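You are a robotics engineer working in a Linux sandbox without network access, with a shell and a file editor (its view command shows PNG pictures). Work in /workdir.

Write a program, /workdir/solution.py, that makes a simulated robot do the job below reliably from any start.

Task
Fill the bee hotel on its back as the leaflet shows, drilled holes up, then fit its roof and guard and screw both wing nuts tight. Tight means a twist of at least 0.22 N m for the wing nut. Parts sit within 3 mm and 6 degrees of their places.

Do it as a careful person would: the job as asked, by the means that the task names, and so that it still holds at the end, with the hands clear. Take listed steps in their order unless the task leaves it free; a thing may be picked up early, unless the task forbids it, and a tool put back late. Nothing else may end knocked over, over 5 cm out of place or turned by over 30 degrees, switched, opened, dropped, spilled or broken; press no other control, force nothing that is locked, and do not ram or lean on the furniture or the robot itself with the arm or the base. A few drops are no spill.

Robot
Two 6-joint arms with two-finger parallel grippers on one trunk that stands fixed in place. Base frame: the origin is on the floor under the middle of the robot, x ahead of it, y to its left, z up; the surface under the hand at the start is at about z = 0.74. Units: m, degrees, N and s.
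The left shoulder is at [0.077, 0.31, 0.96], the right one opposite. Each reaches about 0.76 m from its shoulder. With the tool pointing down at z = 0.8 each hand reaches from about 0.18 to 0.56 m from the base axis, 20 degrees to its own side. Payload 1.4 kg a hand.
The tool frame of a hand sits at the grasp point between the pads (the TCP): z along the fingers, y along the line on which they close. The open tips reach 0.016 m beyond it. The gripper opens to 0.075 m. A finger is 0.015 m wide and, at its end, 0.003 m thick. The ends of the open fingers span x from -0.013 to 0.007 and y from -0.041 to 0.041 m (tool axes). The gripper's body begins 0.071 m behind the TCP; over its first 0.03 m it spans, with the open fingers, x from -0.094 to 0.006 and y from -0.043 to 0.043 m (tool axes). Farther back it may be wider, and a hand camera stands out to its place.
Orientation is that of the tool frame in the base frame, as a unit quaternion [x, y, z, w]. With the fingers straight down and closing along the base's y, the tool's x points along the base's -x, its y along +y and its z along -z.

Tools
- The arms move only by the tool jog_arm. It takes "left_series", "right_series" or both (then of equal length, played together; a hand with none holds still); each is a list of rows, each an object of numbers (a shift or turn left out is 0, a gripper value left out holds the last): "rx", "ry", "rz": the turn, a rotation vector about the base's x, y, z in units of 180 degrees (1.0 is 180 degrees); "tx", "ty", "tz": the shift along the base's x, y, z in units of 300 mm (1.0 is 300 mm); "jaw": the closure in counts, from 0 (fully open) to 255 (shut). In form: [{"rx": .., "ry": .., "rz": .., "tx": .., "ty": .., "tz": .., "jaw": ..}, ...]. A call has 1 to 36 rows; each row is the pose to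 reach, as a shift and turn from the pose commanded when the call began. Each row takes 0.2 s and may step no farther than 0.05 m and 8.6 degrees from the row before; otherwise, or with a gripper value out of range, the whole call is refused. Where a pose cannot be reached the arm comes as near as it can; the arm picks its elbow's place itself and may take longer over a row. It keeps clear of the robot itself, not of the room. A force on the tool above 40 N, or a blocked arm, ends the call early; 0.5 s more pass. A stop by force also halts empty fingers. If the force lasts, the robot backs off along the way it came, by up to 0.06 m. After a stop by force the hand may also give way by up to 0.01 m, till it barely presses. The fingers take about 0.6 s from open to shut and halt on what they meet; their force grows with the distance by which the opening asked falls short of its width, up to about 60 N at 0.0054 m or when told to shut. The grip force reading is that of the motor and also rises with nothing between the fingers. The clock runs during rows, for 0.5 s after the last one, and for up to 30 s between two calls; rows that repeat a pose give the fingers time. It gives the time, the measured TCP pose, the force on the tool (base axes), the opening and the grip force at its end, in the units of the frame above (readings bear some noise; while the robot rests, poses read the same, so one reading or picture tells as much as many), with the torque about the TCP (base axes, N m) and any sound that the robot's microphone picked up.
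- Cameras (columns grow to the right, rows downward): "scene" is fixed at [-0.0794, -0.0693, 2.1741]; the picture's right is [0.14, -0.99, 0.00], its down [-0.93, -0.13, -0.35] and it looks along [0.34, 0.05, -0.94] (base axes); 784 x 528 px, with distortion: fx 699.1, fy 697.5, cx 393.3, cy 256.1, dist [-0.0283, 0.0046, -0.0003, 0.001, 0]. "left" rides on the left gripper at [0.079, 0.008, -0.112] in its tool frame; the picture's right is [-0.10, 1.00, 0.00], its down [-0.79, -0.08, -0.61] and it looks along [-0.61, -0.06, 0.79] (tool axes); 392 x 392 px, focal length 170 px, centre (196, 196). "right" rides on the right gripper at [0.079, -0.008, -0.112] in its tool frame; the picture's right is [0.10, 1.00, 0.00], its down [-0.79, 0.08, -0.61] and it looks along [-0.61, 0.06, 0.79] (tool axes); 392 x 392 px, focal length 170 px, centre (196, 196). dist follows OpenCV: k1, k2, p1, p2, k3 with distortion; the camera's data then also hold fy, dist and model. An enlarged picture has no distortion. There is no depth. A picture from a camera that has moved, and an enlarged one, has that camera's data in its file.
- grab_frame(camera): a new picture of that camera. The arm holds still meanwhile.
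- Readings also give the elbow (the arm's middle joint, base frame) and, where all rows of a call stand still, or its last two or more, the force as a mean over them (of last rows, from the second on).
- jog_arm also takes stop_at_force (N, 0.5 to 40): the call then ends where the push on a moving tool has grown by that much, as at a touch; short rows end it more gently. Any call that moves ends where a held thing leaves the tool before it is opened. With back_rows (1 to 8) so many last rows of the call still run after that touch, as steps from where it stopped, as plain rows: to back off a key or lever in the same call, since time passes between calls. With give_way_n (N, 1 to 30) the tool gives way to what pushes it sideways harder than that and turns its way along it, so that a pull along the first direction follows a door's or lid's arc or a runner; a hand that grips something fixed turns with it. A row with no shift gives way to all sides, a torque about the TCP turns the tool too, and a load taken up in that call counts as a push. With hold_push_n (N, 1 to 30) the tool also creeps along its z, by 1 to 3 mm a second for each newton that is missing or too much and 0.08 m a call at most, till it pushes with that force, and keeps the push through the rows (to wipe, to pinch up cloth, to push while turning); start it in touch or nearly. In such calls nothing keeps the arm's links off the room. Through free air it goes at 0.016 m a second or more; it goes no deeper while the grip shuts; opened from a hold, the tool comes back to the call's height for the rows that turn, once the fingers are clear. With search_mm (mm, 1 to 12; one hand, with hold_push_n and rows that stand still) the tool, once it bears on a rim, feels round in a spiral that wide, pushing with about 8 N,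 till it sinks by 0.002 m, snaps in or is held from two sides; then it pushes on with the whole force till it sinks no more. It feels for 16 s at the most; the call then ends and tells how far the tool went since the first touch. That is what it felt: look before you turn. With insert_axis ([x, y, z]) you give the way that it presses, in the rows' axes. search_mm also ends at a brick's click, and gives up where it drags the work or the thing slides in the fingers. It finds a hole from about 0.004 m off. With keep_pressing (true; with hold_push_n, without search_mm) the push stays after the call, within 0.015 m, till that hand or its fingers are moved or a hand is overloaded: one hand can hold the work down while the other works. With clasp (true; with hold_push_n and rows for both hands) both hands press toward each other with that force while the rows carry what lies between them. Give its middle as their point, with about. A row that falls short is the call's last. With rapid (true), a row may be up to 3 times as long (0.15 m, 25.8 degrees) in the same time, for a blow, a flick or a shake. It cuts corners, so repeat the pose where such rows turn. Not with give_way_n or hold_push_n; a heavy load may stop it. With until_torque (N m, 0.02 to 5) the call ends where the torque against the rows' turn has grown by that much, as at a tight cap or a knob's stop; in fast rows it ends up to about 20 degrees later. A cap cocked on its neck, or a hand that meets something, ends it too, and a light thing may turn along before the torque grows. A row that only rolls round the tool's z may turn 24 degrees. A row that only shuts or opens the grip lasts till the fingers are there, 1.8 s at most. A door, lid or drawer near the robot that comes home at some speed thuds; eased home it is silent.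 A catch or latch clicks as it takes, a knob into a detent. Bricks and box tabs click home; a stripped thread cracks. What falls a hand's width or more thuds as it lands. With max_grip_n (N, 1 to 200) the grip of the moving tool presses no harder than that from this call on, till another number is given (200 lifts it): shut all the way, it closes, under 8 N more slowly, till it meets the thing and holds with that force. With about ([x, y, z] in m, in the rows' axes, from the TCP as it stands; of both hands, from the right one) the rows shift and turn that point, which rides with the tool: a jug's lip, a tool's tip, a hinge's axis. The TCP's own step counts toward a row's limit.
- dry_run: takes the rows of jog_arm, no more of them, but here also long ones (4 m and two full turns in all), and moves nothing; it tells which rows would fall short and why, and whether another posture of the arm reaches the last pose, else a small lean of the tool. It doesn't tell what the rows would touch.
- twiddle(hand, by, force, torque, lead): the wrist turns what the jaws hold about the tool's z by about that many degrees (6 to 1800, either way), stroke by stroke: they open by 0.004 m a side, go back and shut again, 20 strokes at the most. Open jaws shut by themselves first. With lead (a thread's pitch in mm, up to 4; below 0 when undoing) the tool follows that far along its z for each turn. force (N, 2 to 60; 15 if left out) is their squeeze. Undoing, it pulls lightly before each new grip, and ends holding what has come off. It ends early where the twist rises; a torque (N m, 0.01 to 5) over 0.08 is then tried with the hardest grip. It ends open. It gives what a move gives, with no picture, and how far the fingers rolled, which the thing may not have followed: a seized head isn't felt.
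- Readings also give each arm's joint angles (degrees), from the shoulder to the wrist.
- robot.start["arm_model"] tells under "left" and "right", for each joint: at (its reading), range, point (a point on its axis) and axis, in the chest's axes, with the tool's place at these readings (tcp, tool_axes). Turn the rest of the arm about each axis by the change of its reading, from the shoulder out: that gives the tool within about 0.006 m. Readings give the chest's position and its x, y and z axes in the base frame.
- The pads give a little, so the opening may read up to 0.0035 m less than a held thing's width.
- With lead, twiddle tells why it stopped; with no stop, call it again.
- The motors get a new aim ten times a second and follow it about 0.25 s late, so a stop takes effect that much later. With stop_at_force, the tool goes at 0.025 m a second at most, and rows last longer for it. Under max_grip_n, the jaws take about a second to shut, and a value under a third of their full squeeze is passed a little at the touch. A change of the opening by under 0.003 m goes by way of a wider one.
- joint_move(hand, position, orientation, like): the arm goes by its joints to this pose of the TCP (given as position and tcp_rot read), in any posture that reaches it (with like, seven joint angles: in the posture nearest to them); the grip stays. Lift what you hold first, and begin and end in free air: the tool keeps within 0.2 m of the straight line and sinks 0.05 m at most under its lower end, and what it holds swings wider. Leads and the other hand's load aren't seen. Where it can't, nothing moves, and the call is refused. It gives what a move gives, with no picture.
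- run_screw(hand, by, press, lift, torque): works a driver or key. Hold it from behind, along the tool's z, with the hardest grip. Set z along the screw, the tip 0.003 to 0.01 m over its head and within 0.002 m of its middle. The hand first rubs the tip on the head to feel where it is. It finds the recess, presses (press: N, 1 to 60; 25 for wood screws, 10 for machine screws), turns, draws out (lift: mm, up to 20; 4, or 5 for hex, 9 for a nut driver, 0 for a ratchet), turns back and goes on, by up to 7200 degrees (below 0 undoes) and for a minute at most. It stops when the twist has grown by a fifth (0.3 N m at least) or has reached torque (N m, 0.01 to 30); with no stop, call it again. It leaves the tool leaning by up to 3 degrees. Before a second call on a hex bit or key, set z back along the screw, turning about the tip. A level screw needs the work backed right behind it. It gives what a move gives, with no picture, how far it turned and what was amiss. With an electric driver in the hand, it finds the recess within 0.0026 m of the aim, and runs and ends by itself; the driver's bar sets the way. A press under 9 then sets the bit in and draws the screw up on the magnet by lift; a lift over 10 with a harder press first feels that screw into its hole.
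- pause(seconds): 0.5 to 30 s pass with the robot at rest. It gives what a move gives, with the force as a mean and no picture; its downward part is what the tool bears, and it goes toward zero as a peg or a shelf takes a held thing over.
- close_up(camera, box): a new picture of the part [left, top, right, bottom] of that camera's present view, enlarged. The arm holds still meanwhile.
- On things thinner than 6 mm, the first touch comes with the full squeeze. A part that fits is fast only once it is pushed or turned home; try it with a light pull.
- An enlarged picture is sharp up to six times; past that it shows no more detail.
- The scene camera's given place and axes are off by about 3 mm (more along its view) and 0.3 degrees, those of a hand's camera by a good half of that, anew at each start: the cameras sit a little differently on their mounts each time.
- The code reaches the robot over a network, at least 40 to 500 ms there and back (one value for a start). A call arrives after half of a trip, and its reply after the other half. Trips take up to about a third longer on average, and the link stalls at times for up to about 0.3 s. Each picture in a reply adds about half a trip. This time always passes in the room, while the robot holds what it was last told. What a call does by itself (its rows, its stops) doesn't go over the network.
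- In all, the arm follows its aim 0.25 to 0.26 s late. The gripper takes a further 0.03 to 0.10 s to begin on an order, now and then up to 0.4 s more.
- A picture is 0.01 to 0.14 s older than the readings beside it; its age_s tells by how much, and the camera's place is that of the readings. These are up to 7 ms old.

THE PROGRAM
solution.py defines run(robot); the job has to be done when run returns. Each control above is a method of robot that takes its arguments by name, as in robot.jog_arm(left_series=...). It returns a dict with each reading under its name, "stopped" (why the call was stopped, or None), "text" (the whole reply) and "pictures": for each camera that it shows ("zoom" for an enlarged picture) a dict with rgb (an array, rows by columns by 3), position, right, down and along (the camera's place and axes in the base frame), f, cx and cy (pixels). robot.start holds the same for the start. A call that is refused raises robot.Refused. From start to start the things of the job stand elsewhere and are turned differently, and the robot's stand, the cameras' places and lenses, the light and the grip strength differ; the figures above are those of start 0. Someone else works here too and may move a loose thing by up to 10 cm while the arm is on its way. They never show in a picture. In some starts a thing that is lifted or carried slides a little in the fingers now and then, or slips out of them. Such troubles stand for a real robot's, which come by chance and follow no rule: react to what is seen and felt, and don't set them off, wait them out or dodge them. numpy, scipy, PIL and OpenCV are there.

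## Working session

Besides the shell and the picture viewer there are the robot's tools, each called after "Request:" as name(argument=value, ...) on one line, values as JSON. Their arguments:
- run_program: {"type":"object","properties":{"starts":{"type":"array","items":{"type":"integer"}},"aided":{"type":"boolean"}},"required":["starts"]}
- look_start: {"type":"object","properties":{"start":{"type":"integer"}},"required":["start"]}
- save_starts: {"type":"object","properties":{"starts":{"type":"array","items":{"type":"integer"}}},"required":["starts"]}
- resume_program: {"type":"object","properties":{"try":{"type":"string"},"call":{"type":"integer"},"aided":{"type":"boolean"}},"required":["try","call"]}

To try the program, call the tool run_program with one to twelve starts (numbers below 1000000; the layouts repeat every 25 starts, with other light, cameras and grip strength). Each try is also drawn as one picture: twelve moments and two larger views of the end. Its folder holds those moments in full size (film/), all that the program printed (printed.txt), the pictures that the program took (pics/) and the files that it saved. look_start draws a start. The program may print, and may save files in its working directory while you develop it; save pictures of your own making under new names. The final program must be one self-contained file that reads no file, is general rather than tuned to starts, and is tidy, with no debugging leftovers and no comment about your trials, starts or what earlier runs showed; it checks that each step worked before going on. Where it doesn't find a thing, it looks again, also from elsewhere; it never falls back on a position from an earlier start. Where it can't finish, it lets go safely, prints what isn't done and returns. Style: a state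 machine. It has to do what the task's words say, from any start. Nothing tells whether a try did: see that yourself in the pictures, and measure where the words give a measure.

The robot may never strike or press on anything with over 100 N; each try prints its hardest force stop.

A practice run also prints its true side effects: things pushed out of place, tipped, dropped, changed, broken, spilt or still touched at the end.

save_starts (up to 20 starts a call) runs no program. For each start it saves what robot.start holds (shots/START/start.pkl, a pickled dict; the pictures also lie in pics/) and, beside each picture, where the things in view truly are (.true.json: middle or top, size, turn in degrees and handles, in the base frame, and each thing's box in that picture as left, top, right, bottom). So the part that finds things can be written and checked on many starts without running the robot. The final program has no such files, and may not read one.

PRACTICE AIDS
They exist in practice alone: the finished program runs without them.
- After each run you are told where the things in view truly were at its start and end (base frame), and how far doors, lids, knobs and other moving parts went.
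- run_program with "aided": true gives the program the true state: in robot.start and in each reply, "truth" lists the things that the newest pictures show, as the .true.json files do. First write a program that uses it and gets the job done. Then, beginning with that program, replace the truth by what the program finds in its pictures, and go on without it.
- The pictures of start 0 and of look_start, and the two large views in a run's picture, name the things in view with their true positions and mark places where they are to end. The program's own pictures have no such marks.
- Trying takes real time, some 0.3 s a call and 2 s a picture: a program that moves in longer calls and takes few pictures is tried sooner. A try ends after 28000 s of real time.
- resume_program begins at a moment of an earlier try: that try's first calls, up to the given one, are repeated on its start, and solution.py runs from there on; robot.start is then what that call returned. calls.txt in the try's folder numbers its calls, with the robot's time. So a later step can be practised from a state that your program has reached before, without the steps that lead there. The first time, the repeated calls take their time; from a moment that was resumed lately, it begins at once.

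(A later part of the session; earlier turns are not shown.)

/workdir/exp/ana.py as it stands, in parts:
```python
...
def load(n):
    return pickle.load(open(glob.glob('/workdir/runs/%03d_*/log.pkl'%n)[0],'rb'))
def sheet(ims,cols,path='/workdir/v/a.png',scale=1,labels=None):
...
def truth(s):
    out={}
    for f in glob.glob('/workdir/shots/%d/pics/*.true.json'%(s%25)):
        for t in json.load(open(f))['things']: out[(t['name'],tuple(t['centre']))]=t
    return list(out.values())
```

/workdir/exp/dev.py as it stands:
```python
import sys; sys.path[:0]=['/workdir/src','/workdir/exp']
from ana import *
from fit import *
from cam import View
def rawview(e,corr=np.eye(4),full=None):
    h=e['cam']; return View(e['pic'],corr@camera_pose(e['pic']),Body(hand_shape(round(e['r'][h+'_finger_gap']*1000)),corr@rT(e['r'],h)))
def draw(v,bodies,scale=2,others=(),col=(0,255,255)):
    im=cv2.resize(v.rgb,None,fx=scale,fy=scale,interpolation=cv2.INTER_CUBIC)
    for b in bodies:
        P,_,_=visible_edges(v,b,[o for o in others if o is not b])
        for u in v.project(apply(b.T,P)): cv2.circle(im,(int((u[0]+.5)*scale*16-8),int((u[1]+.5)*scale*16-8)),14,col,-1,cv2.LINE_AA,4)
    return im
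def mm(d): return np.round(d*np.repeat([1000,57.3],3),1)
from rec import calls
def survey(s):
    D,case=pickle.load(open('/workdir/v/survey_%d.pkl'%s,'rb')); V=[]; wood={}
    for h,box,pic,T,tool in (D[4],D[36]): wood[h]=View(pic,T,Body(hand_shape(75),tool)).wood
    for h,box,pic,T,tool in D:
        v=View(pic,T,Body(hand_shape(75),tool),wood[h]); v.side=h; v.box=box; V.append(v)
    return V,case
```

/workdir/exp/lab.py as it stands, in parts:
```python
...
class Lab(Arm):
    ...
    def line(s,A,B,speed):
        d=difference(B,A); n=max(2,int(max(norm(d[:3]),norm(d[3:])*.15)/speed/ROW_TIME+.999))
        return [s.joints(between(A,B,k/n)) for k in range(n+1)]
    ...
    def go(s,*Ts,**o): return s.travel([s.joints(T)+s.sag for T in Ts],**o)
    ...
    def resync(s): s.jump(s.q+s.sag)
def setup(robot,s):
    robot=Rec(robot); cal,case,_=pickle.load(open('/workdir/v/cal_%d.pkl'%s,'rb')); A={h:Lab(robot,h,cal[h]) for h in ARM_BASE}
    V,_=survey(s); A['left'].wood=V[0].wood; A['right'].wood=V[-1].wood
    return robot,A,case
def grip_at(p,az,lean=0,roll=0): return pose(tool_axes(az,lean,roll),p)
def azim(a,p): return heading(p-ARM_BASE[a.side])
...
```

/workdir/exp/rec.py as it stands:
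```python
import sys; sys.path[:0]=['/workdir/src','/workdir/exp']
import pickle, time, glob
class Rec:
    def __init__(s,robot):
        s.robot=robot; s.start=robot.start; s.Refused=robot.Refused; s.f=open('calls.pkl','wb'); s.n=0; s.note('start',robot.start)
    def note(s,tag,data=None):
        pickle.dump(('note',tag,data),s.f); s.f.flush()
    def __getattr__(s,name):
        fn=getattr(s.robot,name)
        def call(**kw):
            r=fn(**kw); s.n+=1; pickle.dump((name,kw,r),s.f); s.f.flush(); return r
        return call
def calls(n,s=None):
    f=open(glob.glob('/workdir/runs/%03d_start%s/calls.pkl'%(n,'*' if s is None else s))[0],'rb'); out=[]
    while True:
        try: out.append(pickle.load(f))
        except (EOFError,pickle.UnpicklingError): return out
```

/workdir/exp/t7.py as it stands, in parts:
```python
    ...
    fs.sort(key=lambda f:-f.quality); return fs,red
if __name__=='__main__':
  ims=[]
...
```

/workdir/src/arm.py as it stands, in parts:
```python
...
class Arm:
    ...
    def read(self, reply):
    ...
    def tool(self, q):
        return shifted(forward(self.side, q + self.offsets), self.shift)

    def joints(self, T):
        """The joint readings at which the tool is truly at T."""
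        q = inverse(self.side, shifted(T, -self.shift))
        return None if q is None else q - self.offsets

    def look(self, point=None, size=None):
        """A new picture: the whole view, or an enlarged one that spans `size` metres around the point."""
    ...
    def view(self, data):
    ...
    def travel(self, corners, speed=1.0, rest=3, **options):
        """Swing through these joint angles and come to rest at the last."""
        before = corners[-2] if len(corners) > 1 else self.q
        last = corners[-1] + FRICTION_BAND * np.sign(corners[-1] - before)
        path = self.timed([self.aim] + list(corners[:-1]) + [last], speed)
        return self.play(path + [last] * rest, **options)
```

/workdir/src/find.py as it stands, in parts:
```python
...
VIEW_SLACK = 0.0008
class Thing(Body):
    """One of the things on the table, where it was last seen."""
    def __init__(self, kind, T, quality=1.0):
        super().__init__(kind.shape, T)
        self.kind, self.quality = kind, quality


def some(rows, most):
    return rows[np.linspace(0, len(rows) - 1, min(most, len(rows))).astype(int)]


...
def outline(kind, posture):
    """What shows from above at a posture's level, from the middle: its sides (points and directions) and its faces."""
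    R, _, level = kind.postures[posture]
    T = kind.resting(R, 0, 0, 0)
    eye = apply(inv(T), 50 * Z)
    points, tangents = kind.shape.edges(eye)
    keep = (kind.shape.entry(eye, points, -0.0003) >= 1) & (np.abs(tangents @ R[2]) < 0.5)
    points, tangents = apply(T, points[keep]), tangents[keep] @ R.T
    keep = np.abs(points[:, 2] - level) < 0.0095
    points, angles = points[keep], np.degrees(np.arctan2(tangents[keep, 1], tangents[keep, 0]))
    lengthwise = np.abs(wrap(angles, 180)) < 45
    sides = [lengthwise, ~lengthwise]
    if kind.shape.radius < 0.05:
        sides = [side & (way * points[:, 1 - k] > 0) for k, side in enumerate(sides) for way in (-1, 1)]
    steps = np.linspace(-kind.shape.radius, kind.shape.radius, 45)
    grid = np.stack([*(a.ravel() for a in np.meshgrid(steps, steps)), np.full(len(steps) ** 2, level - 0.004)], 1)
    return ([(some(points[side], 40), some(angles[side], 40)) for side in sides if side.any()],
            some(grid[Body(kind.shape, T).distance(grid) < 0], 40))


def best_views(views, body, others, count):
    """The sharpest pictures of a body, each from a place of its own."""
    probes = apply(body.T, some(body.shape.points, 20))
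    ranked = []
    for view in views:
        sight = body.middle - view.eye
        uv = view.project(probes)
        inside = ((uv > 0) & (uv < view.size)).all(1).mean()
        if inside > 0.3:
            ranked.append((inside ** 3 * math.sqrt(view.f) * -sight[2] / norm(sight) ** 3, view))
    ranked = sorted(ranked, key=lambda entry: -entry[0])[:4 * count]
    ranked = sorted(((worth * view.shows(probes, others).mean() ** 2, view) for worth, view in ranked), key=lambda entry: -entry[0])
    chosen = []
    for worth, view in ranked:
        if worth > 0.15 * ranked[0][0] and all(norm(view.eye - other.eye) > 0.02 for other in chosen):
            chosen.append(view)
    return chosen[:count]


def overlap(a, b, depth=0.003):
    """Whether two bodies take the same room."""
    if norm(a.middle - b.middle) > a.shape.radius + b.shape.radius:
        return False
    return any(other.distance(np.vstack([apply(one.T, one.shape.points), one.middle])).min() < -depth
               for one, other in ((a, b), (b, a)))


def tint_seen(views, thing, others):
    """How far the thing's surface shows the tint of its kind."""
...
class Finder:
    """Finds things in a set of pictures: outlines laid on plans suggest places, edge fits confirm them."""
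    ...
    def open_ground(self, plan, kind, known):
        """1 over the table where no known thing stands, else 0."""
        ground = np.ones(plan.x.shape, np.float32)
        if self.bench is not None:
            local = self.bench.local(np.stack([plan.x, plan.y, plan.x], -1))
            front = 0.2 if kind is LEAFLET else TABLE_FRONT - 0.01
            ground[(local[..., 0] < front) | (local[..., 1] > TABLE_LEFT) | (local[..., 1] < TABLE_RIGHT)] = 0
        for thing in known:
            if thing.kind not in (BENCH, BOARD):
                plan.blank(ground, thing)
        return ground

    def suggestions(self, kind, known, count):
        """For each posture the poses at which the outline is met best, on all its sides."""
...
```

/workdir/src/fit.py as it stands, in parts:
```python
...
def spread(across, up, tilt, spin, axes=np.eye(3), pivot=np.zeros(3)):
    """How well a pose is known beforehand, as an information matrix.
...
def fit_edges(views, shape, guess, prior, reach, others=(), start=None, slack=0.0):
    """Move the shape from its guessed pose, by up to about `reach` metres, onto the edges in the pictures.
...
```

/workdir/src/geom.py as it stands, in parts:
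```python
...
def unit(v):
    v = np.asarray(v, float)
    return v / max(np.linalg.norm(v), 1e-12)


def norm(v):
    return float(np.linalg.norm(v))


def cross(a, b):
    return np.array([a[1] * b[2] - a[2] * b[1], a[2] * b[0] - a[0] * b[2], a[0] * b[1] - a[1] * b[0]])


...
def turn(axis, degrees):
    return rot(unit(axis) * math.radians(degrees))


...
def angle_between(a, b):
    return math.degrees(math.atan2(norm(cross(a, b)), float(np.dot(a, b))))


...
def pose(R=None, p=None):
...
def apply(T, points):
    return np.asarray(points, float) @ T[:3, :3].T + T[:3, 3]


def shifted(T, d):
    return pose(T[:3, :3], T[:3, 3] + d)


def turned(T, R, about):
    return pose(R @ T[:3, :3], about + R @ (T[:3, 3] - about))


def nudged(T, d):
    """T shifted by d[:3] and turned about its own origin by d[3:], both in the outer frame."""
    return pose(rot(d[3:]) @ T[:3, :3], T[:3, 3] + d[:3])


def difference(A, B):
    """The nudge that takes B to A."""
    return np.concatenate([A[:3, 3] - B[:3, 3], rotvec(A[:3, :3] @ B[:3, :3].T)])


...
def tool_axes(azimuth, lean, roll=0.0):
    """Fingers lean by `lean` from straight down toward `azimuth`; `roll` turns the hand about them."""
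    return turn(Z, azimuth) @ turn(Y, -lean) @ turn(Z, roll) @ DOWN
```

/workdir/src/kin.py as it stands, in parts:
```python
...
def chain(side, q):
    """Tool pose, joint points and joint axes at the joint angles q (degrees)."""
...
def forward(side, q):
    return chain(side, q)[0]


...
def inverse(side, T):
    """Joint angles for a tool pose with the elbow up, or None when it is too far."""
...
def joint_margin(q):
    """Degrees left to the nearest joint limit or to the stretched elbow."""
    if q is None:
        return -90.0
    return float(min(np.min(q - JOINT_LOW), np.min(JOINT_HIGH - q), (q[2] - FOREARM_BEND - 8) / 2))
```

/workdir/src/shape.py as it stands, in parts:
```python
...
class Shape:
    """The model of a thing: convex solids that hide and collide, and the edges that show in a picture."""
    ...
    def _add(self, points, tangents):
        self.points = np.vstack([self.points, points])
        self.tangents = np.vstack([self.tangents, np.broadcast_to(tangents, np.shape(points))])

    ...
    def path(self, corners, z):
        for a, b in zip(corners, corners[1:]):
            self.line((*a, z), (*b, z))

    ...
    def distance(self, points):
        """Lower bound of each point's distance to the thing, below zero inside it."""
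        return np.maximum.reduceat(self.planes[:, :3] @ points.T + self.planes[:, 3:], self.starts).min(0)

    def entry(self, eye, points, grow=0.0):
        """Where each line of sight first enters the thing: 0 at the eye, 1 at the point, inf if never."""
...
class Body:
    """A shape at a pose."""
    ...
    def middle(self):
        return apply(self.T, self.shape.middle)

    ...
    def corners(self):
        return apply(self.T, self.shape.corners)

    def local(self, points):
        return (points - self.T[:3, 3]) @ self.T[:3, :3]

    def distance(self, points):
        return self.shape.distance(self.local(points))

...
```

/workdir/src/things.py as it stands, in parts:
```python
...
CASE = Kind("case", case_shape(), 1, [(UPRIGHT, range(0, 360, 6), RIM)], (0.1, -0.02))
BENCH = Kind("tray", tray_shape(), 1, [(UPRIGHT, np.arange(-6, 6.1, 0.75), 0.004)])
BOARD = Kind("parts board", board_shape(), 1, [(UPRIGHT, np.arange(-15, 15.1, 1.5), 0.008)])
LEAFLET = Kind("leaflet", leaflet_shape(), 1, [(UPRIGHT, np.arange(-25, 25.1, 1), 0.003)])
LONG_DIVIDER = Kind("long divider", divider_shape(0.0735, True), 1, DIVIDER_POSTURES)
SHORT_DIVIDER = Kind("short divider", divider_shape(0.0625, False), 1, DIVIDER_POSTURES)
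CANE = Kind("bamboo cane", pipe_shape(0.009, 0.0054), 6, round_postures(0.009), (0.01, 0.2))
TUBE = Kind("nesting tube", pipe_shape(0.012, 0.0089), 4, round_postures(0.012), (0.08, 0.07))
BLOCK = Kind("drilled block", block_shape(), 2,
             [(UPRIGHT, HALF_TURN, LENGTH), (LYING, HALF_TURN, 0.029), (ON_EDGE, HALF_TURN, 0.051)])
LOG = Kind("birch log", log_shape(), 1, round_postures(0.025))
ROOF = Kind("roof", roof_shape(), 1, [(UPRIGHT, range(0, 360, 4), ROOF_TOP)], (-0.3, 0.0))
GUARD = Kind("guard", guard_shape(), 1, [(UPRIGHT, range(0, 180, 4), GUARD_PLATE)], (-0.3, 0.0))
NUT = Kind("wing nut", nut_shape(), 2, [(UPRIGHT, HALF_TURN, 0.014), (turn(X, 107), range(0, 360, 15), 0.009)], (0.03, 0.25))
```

View /workdir/v/a.png

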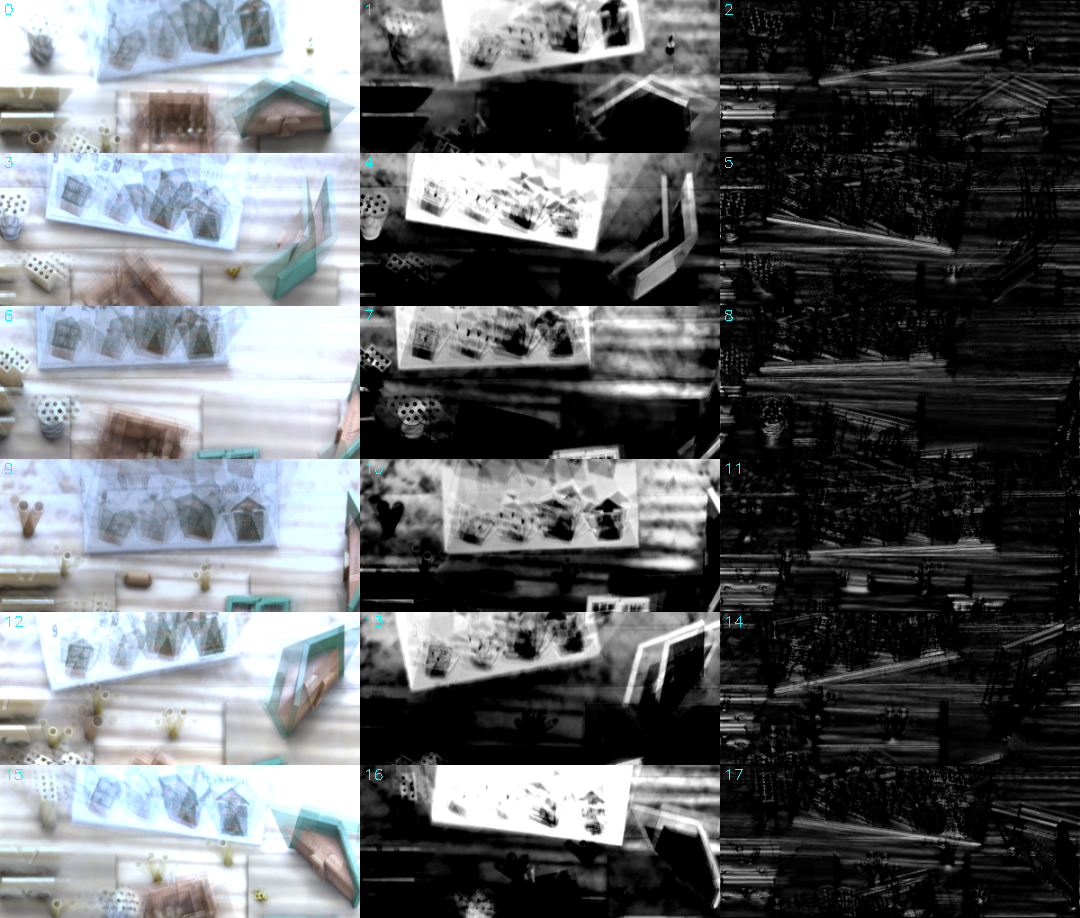

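```bash
cd /workdir; export OMP_NUM_THREADS=1; python3 - <<'E'
s=open('src/find.py').read()
s=s.replace('''np.full(len(steps) ** 2, level - 0.004)], 1)
''','''np.full(len(steps) ** 2, max(level - 0.004, 0.001))], 1)
    grid = grid[(Body(kind.shape, T).distance(grid) < 0) & (np.linalg.norm(grid[:, None] - points, axis=2).min(1) < 0.02)]
''').replace('''    return ([(some(points[side], 40), some(angles[side], 40)) for side in sides if side.any()],
            some(grid[Body(kind.shape, T).distance(grid) < 0], 40))''','''    return [(some(points[side], 40), some(angles[side], 40)) for side in sides if side.any()], some(grid, 40)''')
s+='''
    def confirm(self, kind, T, known, lean=0):
        """The thing as the sharpest pictures show it near this pose; `lean` is a tilt to try it with as well."""
        guess = Body(kind.shape, T)
        solid = [thing for thing in known if thing.kind not in (BENCH, BOARD)]
        views = best_views(self.views, guess, solid, 4)
        if len(views) < 2:
            return Thing(kind, T, 0.0)
        top = vec(*guess.middle[:2], guess.corners[:, 2].max())
        fixed = kind in (BENCH, BOARD, LEAFLET)
        prior = spread(0.008, 0.003 if fixed else 0.005, 0.3 if fixed else 5, 8, pivot=top - T[:3, 3])
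        starts = [T] + [turned(T, turn(turn(Z, way) @ X, lean), top) for way in range(0, 360, 60) if lean]
        reach = min(0.008, 0.17 * kind.shape.radius)
        best = max((fit_edges(views, kind.shape, start, prior, reach, solid, slack=VIEW_SLACK) for start in starts),
                   key=lambda fit: fit.quality)
        if best.quality > 0.4:
            best = fit_edges(views, kind.shape, best.T, prior, reach, solid, slack=VIEW_SLACK)
        thing = Thing(kind, best.T, best.quality)
        thing.tint = 0 if kind.tint is None else tint_seen(views, thing, solid)
        return thing
'''
open('src/find.py','w').write(s)
s=open('src/things.py').read()
s=s.replace("np.arange(-25, 25.1, 1), 0.003)])","np.arange(-25, 25.1, 1), 0.003)], (-0.1, -0.1))")
open('src/things.py','w').write(s)
E
cd exp; cat > t15.py <<'E'
from dev import *
from find import *
import time
def tr(s,name): return [t for t in truth(s) if t['name']==name]
for s in map(int,sys.argv[1:]):
    V,case=survey(s); W=[v for v in V if v.box]; F=Finder(W); known=[Thing(CASE,case)]; t0=time.time(); line=[]
    for k in (BENCH,LEAFLET,GUARD,ROOF,BOARD):
        fs=[F.confirm(k,T,known) for sc,T in F.suggestions(k,known,8 if k is ROOF else 4)]
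        f=max(fs,key=lambda f:f.quality); o=[g.quality for g in fs if norm(g.middle-f.middle)>.008]
        known.append(f); line.append('%s %.2f/%.2f'%(k.name,f.quality,max(o+[0])))
        if k is BENCH: F.bench=known[-1]
    print(s,*line,'%.0fs'%(time.time()-t0))
    pickle.dump([(t.kind.name,t.T) for t in known],open('/workdir/v/big_%d.pkl'%s,'wb'))
    for k in (LONG_DIVIDER,SHORT_DIVIDER,LOG,BLOCK,TUBE,CANE,NUT):
        sg=F.suggestions(k,known,2*k.count+3); out=[]; used=[]; fs=[]
        for sc,T in sg:
            m=Body(k.shape,T).middle
            if any(norm((m-u)[:2])<.005 and abs(T[2,2]-z)<.3 for u,z in used): continue
            used.append((m,T[2,2])); fs.append(F.confirm(k,T,known))
        used=[]
        for f in sorted(fs,key=lambda f:-f.quality):
            m=f.middle
            if any(norm((m-u)[:2])<.012 for u in used): continue
            used.append(m); d=min([norm((m-vec(*t['centre']))) for t in tr(s,k.name)]+[1])
            out.append('%.0f%s%s%s'%(100*f.quality,'/%.0f'%(10*f.tint) if k.tint else '','' if f.T[2,2]>.8 else 'L','*' if d<.008 else '~' if d<.02 else ''))
        print('  ',k.name[-5:],*out[:k.count+2],end='|')
    print('%.0fs'%(time.time()-t0))
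E
python3 t15.py 0 26 52 78 4 30 > /tmp/a.txt & python3 t15.py 56 7 33 59 10 36; wait; cat /tmp/a.txt
```

```text
56 tray 0.68/0.30 leaflet 0.47/0.39 guard 0.69/0.61 roof 0.90/0.42 parts board 0.33/0.32 12s
   vider 57~ 33 0|   vider 74* 0 0|   h log 52 51 50L|   block 81* 78* 50L 45L|0 tray 0.57/0.38 leaflet 0.85/0.77 guard 0.59/0.51 roof 0.61/0.38 parts board 0.58/0.39 12s
   vider 67* 33 0|   vider 63* 36 0|   h log 70* 55 47L|   block 83* 66* 48L~ 32L|Traceback (most recent call last):
  File "/workdir/exp/t15.py", line 25, in <module>
    out.append('%.0f%s%s%s'%(100*f.quality,'/%.0f'%(10*f.tint) if k.tint else '','' if f.T[2,2]>.8 else 'L','*' if d<.008 else '~' if d<.02 else ''))
                                                       ^^^^^^
AttributeError: 'Thing' object has no attribute 'tint'
Traceback (most recent call last):
  File "/workdir/exp/t15.py", line 25, in <module>
    out.append('%.0f%s%s%s'%(100*f.quality,'/%.0f'%(10*f.tint) if k.tint else '','' if f.T[2,2]>.8 else 'L','*' if d<.008 else '~' if d<.02 else ''))
                                                       ^^^^^^
AttributeError: 'Thing' object has no attribute 'tint'
```

```bash
cd /workdir; export OMP_NUM_THREADS=1; sed -i 's/self.kind, self.quality = kind, quality/self.kind, self.quality, self.tint = kind, quality, 0.0/' src/find.py; cd exp; python3 t15.py 0 26 52 78 4 30 > /tmp/a.txt & python3 t15.py 56 7 33 59 10 36; wait; cat /tmp/a.txt
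```

```text
56 tray 0.68/0.30 leaflet 0.47/0.39 guard 0.69/0.61 roof 0.90/0.42 parts board 0.33/0.32 11s
   vider 57~ 33 0|   vider 74* 0 0|   h log 52 51 50L|   block 81* 78* 50L 45L|    tube 86/7* 72/7* 71/7* 67/8* 44/9 43/8L|    cane 97/8~ 89/8* 74/7* 69/8* 67/4 66/7* 62/4 62/5|   g nut 75/8 67/8 44/3L 43/7L|21s
7 tray 0.51/0.36 leaflet 0.82/0.79 guard 0.73/0.59 roof 0.90/0.46 parts board 0.30/0.26 10s
   vider 69* 0 0|   vider 60~ 24 0|   h log 67* 49L 33L|   block 81* 79* 45L 40L|    tube 90/7* 79/7* 74/9* 63/8L* 51/5L 50/8L|    cane 82/8* 79/6* 68/6L* 67/7* 67/8* 66/8* 65/4 62/3|   g nut 68/7L 66/8|21s
33 tray 0.57/0.37 leaflet 0.86/0.00 guard 0.74/0.65 roof 0.64/0.39 parts board 0.62/0.39 10s
   vider 88* 29 0|   vider 88* 0|   h log 83* 53 46|   block 90* 90* 66L 49|    tube 83/9* 82/8* 79/8* 71/9* 53/10L 47/8L|    cane 96/8 87/8* 86/8* 84/7* 76/8* 74/8* 70/5 62/8L|   g nut 64/7 57/6 47/5L 41/6|21s
59 tray 0.55/0.54 leaflet 0.74/0.73 guard 0.67/0.00 roof 0.88/0.38 parts board 0.48/0.35 10s
   vider 0 0 0|   vider 0 0 0|   h log 50 40 39|   block 45 43 42L 38L|    tube 74/6* 52/5L 42/7 38/5L 34/2 31/8L|    cane 79/8* 77/9* 68/7* 55/3 51/6L 36/3 35/2L 34/2|   g nut 77/8 59/8L 39/7 35/7|22s
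10 tray 0.59/0.37 leaflet 0.71/0.70 guard 0.68/0.58 roof 0.68/0.56 parts board 0.68/0.34 11s
   vider 61~ 0 0|   vider 86* 0 0|   h log 67* 64L 55L|   block 87L* 83* 57L~ 52|    tube 78/8* 76/8* 75/9L* 72/9* 53/7 20/8|    cane 91/9* 81/9* 73/8* 67/8~ 64/8* 64/1L 63/4 62/4|   g nut 67/8 58/6L 44/8 38/7|21s
36 tray 0.60/0.38 leaflet 0.87/0.84 guard 0.72/0.64 roof 0.79/0.54 parts board 0.64/0.28 10s
   vider 70~ 35 0|   vider 58* 0 0|   h log 63~ 47L 47L|   block 77* 73* 51 42L~|    tube 81/7* 79/8* 76/6* 66/7* 44/6L 43/6L|    cane 79/9~ 71/8* 66/5 65/7* 63/6* 59/4 57/2 49/6|   g nut 67/7 62/8 55/7L 48/4|21s
0 tray 0.57/0.38 leaflet 0.85/0.77 guard 0.59/0.51 roof 0.61/0.38 parts board 0.58/0.39 11s
   vider 67* 33 0|   vider 63* 36 0|   h log 70* 55 47L|   block 83* 66* 48L~ 32L|    tube 84/7* 78/7* 66/8* 66/6* 52/7L 38/0L|    cane 81/8* 79/8* 79/6L* 67/7* 67/8* 66/8* 61/4 61/4|   g nut 69/6 49/5L 38/7 35/7|20s
26 tray 0.56/0.42 leaflet 0.88/0.87 guard 0.79/0.71 roof 0.73/0.29 parts board 0.45/0.42 10s
   vider 94* 57 51|   vider 79* 66 62|   h log 82* 51~ 49L|   block 94* 76* 53L 52|    tube 95/9* 83/9* 82/8* 76/7* 54/6L~ 34/1L|    cane 87/9* 85/8* 82/8* 74/8* 69/3 68/3 65/3 61/3|   g nut 75/8 62/8L 48/6L 0/0|20s
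52 tray 0.57/0.45 leaflet 0.86/0.81 guard 0.72/0.61 roof 0.65/0.40 parts board 0.64/0.44 10s
   vider 62~ 0 0|   vider 89* 0 0|   h log 85* 58L 49|   block 91* 73* 72L 52L|    tube 82/8* 77/7L* 69/7* 60/7L* 53/7L 52/7|    cane 94/9~ 86/9* 83/7~ 75/8* 75/8* 72/4 66/8* 60/3|   g nut 66/8 55/5L 50/7L 50/5L|21s
78 tray 0.62/0.38 leaflet 0.87/0.86 guard 0.61/0.53 roof 0.80/0.47 parts board 0.64/0.43 10s
   vider 63~ 39 0|   vider 74* 31 0|   h log 68* 46 0L|   block 68* 62* 56L 53L|    tube 83/8* 70/7* 70/7* 69/6* 51/9L 40/9L|    cane 87/7* 83/7* 77/9* 70/7* 68/4 66/5 64/7* 64/3|   g nut 77/9 70/8 46/4L 41/8L|22s
4 tray 0.59/0.45 leaflet 0.79/0.71 guard 0.70/0.63 roof 0.88/0.55 parts board 0.44/0.33 11s
   vider 69~ 40 0|   vider 77~ 0|   h log 86* 55 54L|   block 84* 60L~ 59L~ 50|    tube 79/9~ 79/9* 68/8L* 52/9L 52/8L 47/7L|    cane 96/9~ 95/9~ 83/9* 79/9* 79/9* 78/9* 64/4 58/4|   g nut 71/8L 61/6L 60/7L 53/8L|22s
30 tray 0.61/0.41 leaflet 0.86/0.85 guard 0.63/0.63 roof 0.78/0.52 parts board 0.64/0.39 10s
   vider 70* 0 0|   vider 71~ 0 0|   h log 75* 53 48L|   block 76~ 75L* 61L 54|    tube 83/10~ 70/9~ 67/6L* 65/8* 59/5L 43/8L|    cane 90/7L~ 74/7* 73/8* 68/8* 68/9* 67/8* 64/4 62/0L|   g nut 71/10 64/7 48/6L 43/6|21s
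```

```bash
cd /workdir; export OMP_NUM_THREADS=1; python3 - <<'E'
s=open('src/find.py').read()
s=s.replace("(some(points[side], 40), some(angles[side], 40))","(some(points[side], 80), some(angles[side], 80))")
s=s.replace('''            front = 0.2 if kind is LEAFLET else TABLE_FRONT - 0.01
            ground[(local[..., 0] < front) | (local[..., 1] > TABLE_LEFT) | (local[..., 1] < TABLE_RIGHT)] = 0''','''            front, left = {LEAFLET: (0.2, TABLE_LEFT), BOARD: (TABLE_FRONT + 0.17, -0.45)}.get(kind, (TABLE_FRONT - 0.01, TABLE_LEFT))
            ground[(local[..., 0] < front) | (local[..., 1] > left) | (local[..., 1] < TABLE_RIGHT)] = 0''')
s=s.replace('''        if inside > 0.3:''','''        if inside > 0.2:''')
s=s.replace('''        views = best_views(self.views, guess, solid, 4)
''','''        fixed = kind in (BENCH, BOARD, LEAFLET)
        views = best_views(self.views, guess, solid, 8 if fixed else 4)
''').replace('''        fixed = kind in (BENCH, BOARD, LEAFLET)
        prior''','''        prior''')
s=s.replace('''        if worth > 0.15 * ranked[0][0] and all(norm(view.eye - other.eye) > 0.02 for other in chosen):''','''        if worth > 0.2 / count * ranked[0][0] and all(norm(view.eye - other.eye) > 0.02 for other in chosen):''')
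s=s.replace('''        thing.tint = 0 if kind.tint is None else tint_seen(views, thing, solid)
        return thing
''','''        if kind.tint is not None and kind.shape.radius < 0.05:
            thing.quality += 0.6 * (min(tint_seen(views, thing, solid), 0.8) - 0.7)
        return thing

    def sole(self, kind, known, count=5):
        """The best match for a large thing of which there is just one."""
        found = [(score, self.confirm(kind, T, known)) for score, T in self.suggestions(kind, known, count)]
        return max(found, key=lambda entry: entry[0] + entry[1].quality, default=(0, None))[1]

    def small(self, wanted, known):
        """Up to the wanted number of each kind. Clear matches come first and then hide the doubtful ones."""
        found = []
        for least, lean in ((0.72, 0), (0.62, 13), (0.5, 13)):
            candidates = []
            for kind, count in wanted.items():
                missing = count - sum(thing.kind is kind for thing in found)
                tried = []
                for _, T in self.suggestions(kind, known + found, 2 * missing + 3) if missing else ():
                    guess = Body(kind.shape, T)
                    if not any(norm((guess.middle - other.middle)[:2]) < 0.005 and T[2, 2] == other.T[2, 2] for other in tried):
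                        tried.append(guess)
                        leans = kind in (BLOCK, LOG) and len(tried) <= 4 * missing + 8
                        candidates.append(self.confirm(kind, T, known + found, lean * leans))
            for thing in sorted(candidates, key=lambda thing: -thing.quality):
                if (thing.quality > least and sum(other.kind is thing.kind for other in found) < wanted[thing.kind]
                        and not any(overlap(thing, other) for other in known + found if other.kind not in (BENCH, BOARD))):
                    found.append(thing)
        return found
''').replace("self.kind, self.quality, self.tint = kind, quality, 0.0","self.kind, self.quality = kind, quality")
open('src/find.py','w').write(s)
E
cd exp; cat > t15.py <<'E'
from dev import *
from find import *
import time
for s in map(int,sys.argv[1:]):
    V,case=survey(s); W=[v for v in V if v.box]; F=Finder(W); known=[Thing(CASE,case)]; t0=time.time(); line=[]
    for k in (BENCH,LEAFLET,GUARD,ROOF,BOARD):
        f=F.sole(k,known,8 if k is ROOF else 4); known.append(f); line.append('%s %.2f'%(k.name[-5:],f.quality))
        if k is BENCH: F.bench=known[-1]
    line.append(str(np.round(F.bench.local(f.T[:3,3])[:2]*1000)))
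    found=F.small({k:k.count for k in (LONG_DIVIDER,SHORT_DIVIDER,LOG,BLOCK,TUBE,CANE,NUT)},known)
    pickle.dump([(t.kind.name,t.T,t.quality) for t in known+found],open('/workdir/v/found_%d.pkl'%s,'wb'))
    print(s,*line,'min q %.2f'%min(f.quality for f in found),len(found),'%.0fs'%(time.time()-t0))
    for t in truth(s):
        fs=[f for f in found if f.kind.name==t['name']]
        if t['name'] in ('hotel case',): continue
        if not fs: print('   none',t['name'],t['centre'],t['tilt']); continue
        f=min(fs,key=lambda f:norm(f.middle-t['centre'])); e=(f.middle-t['centre'])*1000; tl=min(angle_between(f.T[:3,2],Z),angle_between(f.T[:3,2],-Z))
        if norm(e)>6 or abs(tl-min(t['tilt'],180-t['tilt']))>5: print('   ',t['name'],t['centre'],t['tilt'],np.round(e),'%.0f q%.2f'%(tl,f.quality))
E
python3 t15.py 0 26 52 78 4 30 > /tmp/a.txt & python3 t15.py 56 7 33 59 10 36; wait; cat /tmp/a.txt
```

```text
56 tray 0.61 aflet 0.45 guard 0.69 roof 0.90 board 0.36 [  91. -800.] min q 0.51 17 36s
    long divider [0.605, 0.29, 0.777] 0 [ -1.   2. -12.] 3 q0.57
    short divider [0.55, 0.29, 0.777] 0 [  -3. -867.   -3.] 2 q1.00
    bamboo cane [0.521, 0.373, 0.777] 0 [ 1.  2. -6.] 1 q0.91
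    birch log [0.778, 0.269, 0.769] 0 [ -32. -509.   14.] 12 q0.51
7 tray 0.54 aflet 0.80 guard 0.73 roof 0.90 board 0.57 [  -5. -599.] min q 0.60 17 38s
    short divider [0.5, 0.29, 0.777] 0 [ 1.  1. -8.] 1 q0.60
    nesting tube [0.566, 0.041, 0.751] 90 [ 3.  1. -6.] 89 q0.68
    birch log [0.411, 0.372, 0.777] 0 [0. 3. 2.] 6 q0.67
33 tray 0.57 aflet 0.64 guard 0.74 roof 0.63 board 0.62 [ -13. -550.] min q 0.58 16 35s
    bamboo cane [0.474, 0.484, 0.777] 0 [-0.  5. -5.] 2 q0.91
    bamboo cane [0.524, 0.42, 0.777] 0 [  8.   5. -18.] 3 q1.02
    nesting tube [0.727, 0.362, 0.769] 0 [-51.  81. -10.] 89 q0.58
    drilled block [0.539, 0.563, 0.769] 0 [ 1.  6. -3.] 1 q0.90
59 tray 0.47 aflet 0.72 guard 0.71 roof 0.88 board 0.46 [  36. -593.] min q 0.52 12 44s
   none long divider [0.605, 0.29, 0.777] 0
    short divider [0.55, 0.29, 0.777] 0 [  1.   2. -11.] 2 q0.56
    bamboo cane [0.283, 0.355, 0.769] 0 [ 228. -130.    3.] 2 q0.65
    bamboo cane [0.581, -0.001, 0.769] 0 [-70. 226.   3.] 2 q0.65
    bamboo cane [0.507, 0.223, 0.777] 0 [ 4.  2. -5.] 2 q0.65
    bamboo cane [0.623, -0.156, 0.769] 0 [-308.    7.   -1.] 2 q0.68
    nesting tube [0.3, 0.401, 0.769] 0 [-5.  1.  3.] 3 q0.52
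    nesting tube [0.281, 0.259, 0.769] 0 [100.  59.   9.] 1 q0.54
10 tray 0.53 aflet 0.74 guard 0.68 roof 0.68 board 0.69 [ -12. -572.] min q 0.54 17 40s
    long divider [0.605, 0.34, 0.777] 0 [  2.   3. -11.] 5 q0.61
    short divider [0.55, 0.34, 0.777] 0 [ 2.  3. -9.] 2 q0.70
    bamboo cane [0.28, 0.28, 0.769] 0 [-3.  1. -1.] 8 q0.68
    bamboo cane [0.483, 0.39, 0.777] 0 [ 1.  4. -7.] 1 q0.72
    drilled block [0.559, 0.484, 0.755] 90 [ 2.  7. -7.] 88 q0.83
36 tray 0.54 aflet 0.79 guard 0.72 roof 0.78 board 0.61 [ -20. -608.] min q 0.55 17 42s
    long divider [0.605, 0.29, 0.777] 0 [-2.  4. -8.] 1 q0.61
    short divider [0.55, 0.29, 0.777] 0 [-3.  4. -5.] 1 q0.58
    bamboo cane [0.803, 0.216, 0.769] 0 [-223. -179.   -3.] 3 q0.78
    bamboo cane [0.472, 0.462, 0.769] 0 [-2.  6. -7.] 1 q0.85
    bamboo cane [0.332, 0.274, 0.777] 0 [-5.  2.  3.] 0 q0.55
    bamboo cane [0.422, 0.159, 0.777] 0 [ 4.  4. -5.] 4 q0.74
    nesting tube [0.437, 0.374, 0.777] 0 [-3.  3. -6.] 2 q0.65
    nesting tube [0.366, 0.445, 0.769] 0 [-5.  1.  4.] 2 q0.67
    drilled block [0.495, 0.402, 0.775] 16 [-5.  3. -2.] 17 q0.73
    birch log [0.66, 0.205, 0.773] 11 [ 3.  3. -7.] 6 q0.63
0 tray 0.54 aflet 0.79 guard 0.59 roof 0.61 board 0.58 [ -16. -618.] min q 0.60 16 41s
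    nesting tube [0.336, 0.338, 0.777] 0 [-6.  0.  4.] 2 q0.60
    drilled block [0.482, 0.467, 0.769] 0 [-1.  5. -4.] 2 q0.83
26 tray 0.62 aflet 0.87 guard 0.63 roof 0.73 board 0.54 [  42. -591.] min q 0.67 16 30s
    bamboo cane [0.231, 0.398, 0.769] 0 [  1. -46.   6.] 1 q0.98
    bamboo cane [0.235, 0.351, 0.769] 0 [-3.  1.  6.] 1 q0.98
    nesting tube [0.505, 0.521, 0.769] 0 [ 1.  5. -5.] 1 q0.89
52 tray 0.58 aflet 0.83 guard 0.72 roof 0.65 board 0.59 [   2. -589.] min q 0.64 16 36s
    long divider [0.605, 0.39, 0.777] 0 [ -2.   3. -13.] 11 q0.64
    bamboo cane [0.477, 0.578, 0.769] 0 [-0.  9. -8.] 2 q1.00
    bamboo cane [0.579, 0.458, 0.777] 0 [  5.   5. -11.] 3 q0.86
    bamboo cane [0.282, 0.34, 0.769] 0 [-6. -1.  2.] 1 q0.78
    bamboo cane [0.301, 0.252, 0.769] 0 [-25.  87.   2.] 1 q0.78
    drilled block [0.569, 0.586, 0.769] 0 [-0.  6. -2.] 1 q0.91
78 tray 0.60 aflet 0.87 guard 0.61 roof 0.81 board 0.64 [  -4. -592.] min q 0.62 17 39s
    long divider [0.605, 0.34, 0.777] 0 [  2.   4. -11.] 6 q0.63
    bamboo cane [0.374, 0.419, 0.777] 0 [-4.  0.  5.] 1 q0.75
    bamboo cane [0.421, 0.36, 0.777] 0 [-4.  1. -0.] 6 q0.69
    nesting tube [0.37, 0.378, 0.777] 0 [-5.  1.  3.] 5 q0.73
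4 tray 0.57 aflet 0.79 guard 0.72 roof 0.72 board 0.45 [  38. -601.] min q 0.57 16 37s
    long divider [0.605, 0.39, 0.777] 0 [  5.   3. -11.] 1 q0.65
    short divider [0.55, 0.39, 0.777] 0 [ 5.  3. -5.] 1 q0.77
    bamboo cane [0.419, 0.578, 0.769] 0 [ 3. 12. -9.] 2 q1.01
    bamboo cane [0.499, 0.558, 0.769] 0 [ 5. 10. -6.] 2 q1.02
    bamboo cane [0.514, 0.249, 0.777] 0 [ 3.  1. -5.] 1 q0.85
    nesting tube [0.492, 0.144, 0.751] 90 [-1.  2. -7.] 87 q0.57
    nesting tube [0.702, 0.323, 0.769] 0 [ 9.  2. -5.] 0 q0.85
    drilled block [0.327, 0.328, 0.777] 0 [  2.  13. -12.] 89 q0.63
30 tray 0.54 aflet 0.84 guard 0.69 roof 0.30 board 0.64 [  -5. -591.] min q 0.62 17 35s
    long divider [0.605, 0.34, 0.777] 0 [ 2.  4. -6.] 1 q0.70
    short divider [0.55, 0.34, 0.777] 0 [ 1.  3. -5.] 1 q0.63
    bamboo cane [0.542, 0.475, 0.748] 90 [ 2.  5. -8.] 85 q0.75
    bamboo cane [0.614, 0.131, 0.769] 0 [ 2.  1. -4.] 8 q0.73
    nesting tube [0.693, 0.384, 0.769] 0 [ 2.  6. -5.] 2 q0.77
    nesting tube [0.561, 0.147, 0.777] 0 [ 5.  1. -6.] 3 q0.76
    drilled block [0.435, 0.489, 0.755] 90 [-0.  4. -5.] 75 q0.71
    drilled block [0.474, 0.264, 0.777] 0 [ 0.  0. -9.] 1 q0.76
```

```bash
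cd /workdir/exp; export OMP_NUM_THREADS=1; cat > t17.py <<'E'
from dev import *
from find import *
np.set_printoptions(precision=1,suppress=True)
KN={k.name:k for k in (LONG_DIVIDER,SHORT_DIVIDER,LOG,BLOCK,TUBE,CANE)}
def scene(s):
    S=Shape(); d=[t for t in truth(s) if t['name']=='long divider'][0]['centre']; parts=[]
    for t in truth(s):
        R=turn(Z,t['yaw'])
        if t['name']=='hotel case': parts.append((CASE,pose(R,vec(*t['centre'][:2],.74)-R@vec(0,.0045,0))))
        elif t['name'] in KN and t['tilt']<1: parts.append((KN[t['name']],pose(R,vec(*t['centre'])-.029*Z)))
    parts.append((BENCH,pose(None,vec(d[0]-.135,d[1]-.05,.74))))
    O=vec(.45,.3,.76)
    for k,T in parts:
        T=shifted(T,-O)
        for h in k.shape.hulls: S.solid(apply(T,h))
        S._add(apply(T,k.shape.points),k.shape.tangents@T[:3,:3].T)
        S.barrels+=[(*apply(T,vec(x,y,0))[:2],r,z+T[2,3]) for x,y,r,z in k.shape.barrels]
    return S,pose(None,O)
for s in map(int,sys.argv[1:]):
    V,case=survey(s); S,O=scene(s); print(s)
    for i in range(0,32,4):
        vs=V[i:i+4]; f=fit_edges(vs,S,O,spread(.02,.02,3,3),.01); f=fit_edges(vs,S,O,spread(.02,.02,3,3),.004,start=f.T)
        v=vs[0]; true=O@inv(f.T)@v.T; tool=O@inv(f.T)@v.hand.T; dq=inverse('left',tool)-inverse('left',v.hand.T)
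        print(i//4,'%.2f'%f.quality,mm(difference(true,v.T)),inverse('left',v.hand.T).round(),dq)
E
python3 t17.py 4 36 0
```

```text
4
0 0.77 [-0.8 -0.7 -1.6 -0.3 -0.3  0.3] [38. 23. 79. 82. 89.  1.] [ 0.1 -0.3  0.5 -0.7 -0.   0.4]
1 0.81 [-3.1  0.3 -1.7 -0.2 -0.2  0.3] [34. 35. 60. 81. 90.  2.] [ 0.1 -1.1  2.  -1.2 -0.1  0.4]
2 0.85 [-3.3  1.6 -1.5 -0.3 -0.   0.3] [39. 32. 62. 62. 91.  2.] [-0.  -1.2  2.2 -1.2 -0.1  0.4]
3 0.80 [-2.  -2.1 -1.  -0.2  0.   0.4] [ 9. 30. 66. 60. 91.  1.] [ 0.2 -0.5  0.9 -0.5  0.1  0.6]
4 0.81 [-2.5 -3.1 -1.5 -0.4 -0.2  0.2] [-19.  29.  66.  60.  90.  -0.] [ 0.1 -1.   1.8 -0.9 -0.3  0.5]
5 0.76 [-1.3 -1.8 -0.9 -0.4 -0.2  0.2] [-19.  33.  63.  79.  90.  -0.] [ 0.  -0.6  1.1 -0.6 -0.5  0.3]
6 0.70 [-0.2  2.5 -2.3 -0.8 -0.7  0.3] [-40.  23.  81.  81.  90.  -2.] [-0.5  0.3  0.  -0.4 -1.  -0.3]
7 0.72 [ 1.4 -1.5 -0.5 -0.3 -0.3  0.4] [ 2. 18. 87. 80. 90.  0.] [ 0.1  0.2 -0.3 -0.2 -0.3  0.4]
36
0 0.74 [-2.2 -0.2 -4.2 -0.2 -0.8  0.3] [55. 31. 67. 86. 90.  0.] [ 0.3 -0.7  1.7 -1.6  0.5  0.6]
1 0.80 [-0.6 -0.5 -1.1 -0.2 -0.3  0.1] [35. 39. 52. 84. 90.  1.] [ 0.1 -0.4  0.8 -0.7  0.   0.1]
2 0.80 [-0.7  1.8 -1.3 -0.5  0.1 -0.1] [40. 36. 56. 64. 90.  1.] [-0.2 -0.8  1.6 -1.  -0.5 -0.1]
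3 0.87 [ 0.1 -0.8  0.6 -0.6 -0.2 -0.1] [12. 34. 59. 62. 91.  1.] [-0.  -0.1  0.  -0.2 -0.5  0.1]
4 0.55 [ -8.4  -7.8 -13.    0.6  -2.5  -0.2] [-15.  33.  60.  62.  90.  -0.] [ 0.7 -5.3 10.5 -7.8  0.2  0.5]
5 0.75 [ 2.3 -0.7  1.1 -0.5 -0.5  0.2] [-15.  37.  56.  82.  90.   1.] [ 0.   0.5 -1.2  0.3 -0.6  0.2]
6 0.76 [ 1.7  1.7  0.3 -0.3 -0.9  0.2] [-35.  26.  76.  84.  90.   0.] [-0.2  0.3 -0.8 -0.  -0.8 -0.1]
7 0.69 [ 3.9 -0.1  0.9 -0.3 -0.1  0.3] [ 6. 21. 82. 82. 90.  1.] [-0.2  0.9 -1.5  0.5 -0.3  0.1]
0
0 0.59 [-1.8  0.7 -3.5 -0.4 -0.5  0. ] [57. 29. 70. 85. 90.  1.] [ 0.2 -0.7  1.6 -1.4  0.2  0.2]
1 0.65 [-2.2 -2.  -2.1  0.  -0.3  0. ] [36. 38. 54. 83. 90.  0.] [ 0.4 -0.5  1.2 -0.9  0.2  0.4]
2 0.70 [-1.9  1.4 -3.2 -0.4 -0.1 -0.2] [42. 35. 57. 64. 90.  1.] [ 0.  -1.2  2.5 -1.6 -0.3 -0.1]
3 0.76 [-1.3 -1.1 -0.5 -0.3 -0.2 -0.1] [14. 33. 59. 63. 91.  0.] [ 0.1 -0.6  0.9 -0.7 -0.2  0.2]
4 0.73 [-0.3 -1.9 -0.5 -0.3 -0.4  0. ] [-14.  33.  59.  63.  90.  -0.] [ 0.1 -0.5  0.8 -0.7 -0.3  0.3]
5 0.67 [ 0.5 -0.9 -0.7 -0.2 -0.5  0.1] [-14.  37.  56.  82.  90.   0.] [ 0.  -0.2  0.3 -0.5 -0.3  0.2]
6 0.66 [ 0.5 -0.3 -1.4  0.  -0.9  0.3] [-34.  26.  76.  83.  90.  -0.] [-0.1 -0.3  0.3 -0.8 -0.5  0.2]
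7 0.61 [-0.7 -1.4 -1.8 -0.1 -0.8  0.1] [ 6. 21. 83. 82. 90. -0.] [ 0.2 -0.5  0.7 -1.  -0.1  0.3]
```

```bash
cd /workdir; cat > solution.py <<'E'
import sys; sys.path[:0]=['/workdir/src','/workdir/exp']
from lab import *
def run(robot):
    robot,A,case=setup(robot,7); rng=np.random.default_rng(1); P=case[:3,3]+.05*Z
    for h,a in A.items():
        a.resync(); home=a.q.copy(); a.go(grip_at(vec(.33,.4*-MIRROR[h],.98),0,25,0),rest=0); n=0
        while n<(44 if h=='left' else 24):
            lean,side,roll,d=rng.uniform(-20,55),rng.uniform(-30,30)*(n%2),rng.uniform(-110,110)*(n%3>0),rng.uniform(.22,.3)
            az=azim(a,P); R=turn(turn(Z,az)@X,side)@tool_axes(az,lean,roll)
            T=pose(R,P-R@(a.camera[:3,3]+d*unit([-.25,0,1]))); q=a.joints(T)
            if joint_margin(q)<4 or T[2,3]<.87 or (T@a.camera)[2,3]<.9: continue
            if min(a.tool(a.q+(q-a.q)*k)[2,3] for k in np.linspace(0,1,9))<.865: continue
            n+=1; q0=a.q.copy(); a.travel([q],rest=7); v=a.look(P,.28)
            f=fit_edges([v],CASE.shape,case,spread(.01,.006,2,2),.008); f=fit_edges([v],CASE.shape,case,spread(.02,.02,4,4),.003,start=f.T)
            robot.note('s',(h,q0,a.q.copy(),inv(v.T)@f.T,f.information,f.quality))
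        a.go(grip_at(vec(.33,.4*-MIRROR[h],.98),0,25,0),rest=0); a.travel([home])
E
```

```text
(no output)
```

Request:
resume_program(try="015_start7", call=114)

```text
start 7: the program ran to its end; ended at 498 s after 144 calls; force stops 0; side effects: none; picture: runs/018_start7/film.png
truly, at the start (base frame, m): hotel case middle [0.367, -0.019, 0.787], turned -91.0 degrees; long divider middle [0.555, 0.29, 0.777], turned -90.0 degrees; short divider middle [0.5, 0.29, 0.777], turned -90.0 degrees; bamboo cane middle [0.352, 0.181, 0.777], turned 74.0 degrees; bamboo cane middle [0.451, 0.29, 0.777], turned 155.0 degrees; bamboo cane middle [0.468, 0.429, 0.748], turned -179.0 degrees; bamboo cane middle [0.582, 0.203, 0.777], turned 94.0 degrees; bamboo cane middle [0.372, 0.439, 0.769], turned -159.0 degrees; bamboo cane middle [0.553, -0.107, 0.769], turned -127.0 degrees; nesting tube middle [0.371, 0.482, 0.769], turned -19.0 degrees; nesting tube middle [0.25, 0.018, 0.769], turned 111.0 degrees; nesting tube middle [0.566, 0.041, 0.751], turned -5.0 degrees; nesting tube middle [0.679, 0.282, 0.769], turned -114.0 degrees; drilled block middle [0.649, 0.389, 0.769], turned -161.0 degrees; drilled block middle [0.463, 0.122, 0.777], turned 85.0 degrees; birch log middle [0.411, 0.372, 0.777], turned -158.0 degrees
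truly, at the end (base frame, m): hotel case middle [0.367, -0.019, 0.787], turned -91.0 degrees; long divider middle [0.555, 0.29, 0.777], turned -90.0 degrees; short divider middle [0.5, 0.29, 0.777], turned -90.0 degrees; bamboo cane middle [0.352, 0.181, 0.777], turned 74.0 degrees; bamboo cane middle [0.451, 0.29, 0.777], turned 155.0 degrees; bamboo cane middle [0.468, 0.429, 0.748], turned -179.0 degrees; bamboo cane middle [0.582, 0.203, 0.777], turned 94.0 degrees; bamboo cane middle [0.372, 0.439, 0.769], turned -159.0 degrees; bamboo cane middle [0.553, -0.107, 0.769], turned -127.0 degrees; nesting tube middle [0.371, 0.482, 0.769], turned -19.0 degrees; nesting tube middle [0.25, 0.018, 0.769], turned 111.0 degrees; nesting tube middle [0.566, 0.041, 0.751], turned -5.0 degrees; nesting tube middle [0.679, 0.282, 0.769], turned -114.0 degrees; drilled block middle [0.649, 0.389, 0.769], turned -161.0 degrees; drilled block middle [0.463, 0.122, 0.777], turned 85.0 degrees; birch log middle [0.411, 0.372, 0.777], turned -158.0 degrees
```

```bash
cd /workdir/exp; export OMP_NUM_THREADS=1; cat > t18.py <<'E'
from dev import *
from calib import *
from scipy.optimize import least_squares
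import matplotlib
E
cat > t18.py <<'E'
from dev import *
from calib import *
from scipy.optimize import least_squares
np.set_printoptions(precision=2,suppress=True)
cal,case,_=pickle.load(open('/workdir/v/cal_7.pkl','rb'))
D=[c[2] for c in calls(18) if c[0]=='note' and c[1]=='s' and c[2][5]>.7]; print(len(D))
def torque(h,q,com=vec(-.02,0,-.12)):
    T,P,A=chain(h,q); c=apply(T,com); t=np.array([A[j]@cross(c-P[j],-Z) for j in range(6)])
    return t
def model(x,ext):
    C=nudged(case,np.r_[x[:3]*.001,0,0,x[3]*.01]); out=[]
    for h,q0,q,seen,info,ql in D:
        y=x[4:19] if h=='left' else x[19:34]
        T=shifted(forward(h,q+y[:6]+ext(h,q0,q,x[34:])),y[6:9]*.001)@nudged(cal[h][3],y[9:]*.001)
        d=difference(T@seen,C); out.append(d*np.repeat([1000,57.3],3))
    return np.array(out)
W=np.repeat([1/.5,1/.1],3)
def fit(name,ext,x0):
    pr=np.r_[[1/3]*4,np.tile(np.r_[1/vec(.7,.4,.4,2,2,2),[1/10]*3,[1/1.3]*3,[1/2]*3],2),[.1]*len(x0)]
    r=least_squares(lambda x:np.r_[(model(x,ext)*W).ravel(),x*pr],np.r_[np.zeros(34),x0],loss='soft_l1',f_scale=2,max_nfev=12)
    R=model(r.x,ext); print(name,'cost %.0f'%r.cost,R.std(0),r.x[34:]); return r.x,R
if __name__=='__main__':
    x,R=fit('plain',lambda h,q0,q,e:0,[])
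    im=np.full((600,900,3),255,np.uint8)
    for (h,q0,q,seen,info,ql),r in zip(D,R):
        _,P,A=chain(h,q); t=torque(h,q); w=r[3:]
        for k,j in enumerate((3,4,5)):
            e=np.linalg.solve(A[3:].T,-w)[k]
            cv2.circle(im,(int(150+300*k+t[j]*1000*(1 if k<2 else 5)),int(150+300*(h=='right')-e*200)),3,(255,0,0) if q[j]>q0[j] else (0,0,255),-1)
    for k in range(3): cv2.line(im,(150+300*k,0),(150+300*k,600),(0,0,0))
    sheet([im],1)
    fit('flex',lambda h,q0,q,e:torque(h,q,vec(e[6]*.01,0,-.12))*e[:6]*10,[0,0,0,.1,.1,.1,-2])
    fit('lash',lambda h,q0,q,e:np.tanh(torque(h,q,vec(e[6]*.01,0,-.12))/.008)*e[:6],[0,0,0,.1,.1,.1,-2])
E
python3 t18.py
```

```text
68
plain cost 335 [0.56 0.44 0.66 0.18 0.19 0.17] []
flex cost 813 [2.08 0.67 0.84 0.27 0.23 0.17] [-0.   -0.14  0.07 -0.15 -0.45  0.15 -2.1 ]
lash cost 320 [0.52 0.43 0.66 0.18 0.18 0.16] [ 0.   -0.02  0.45  0.06  0.02  0.13 -3.27]
```

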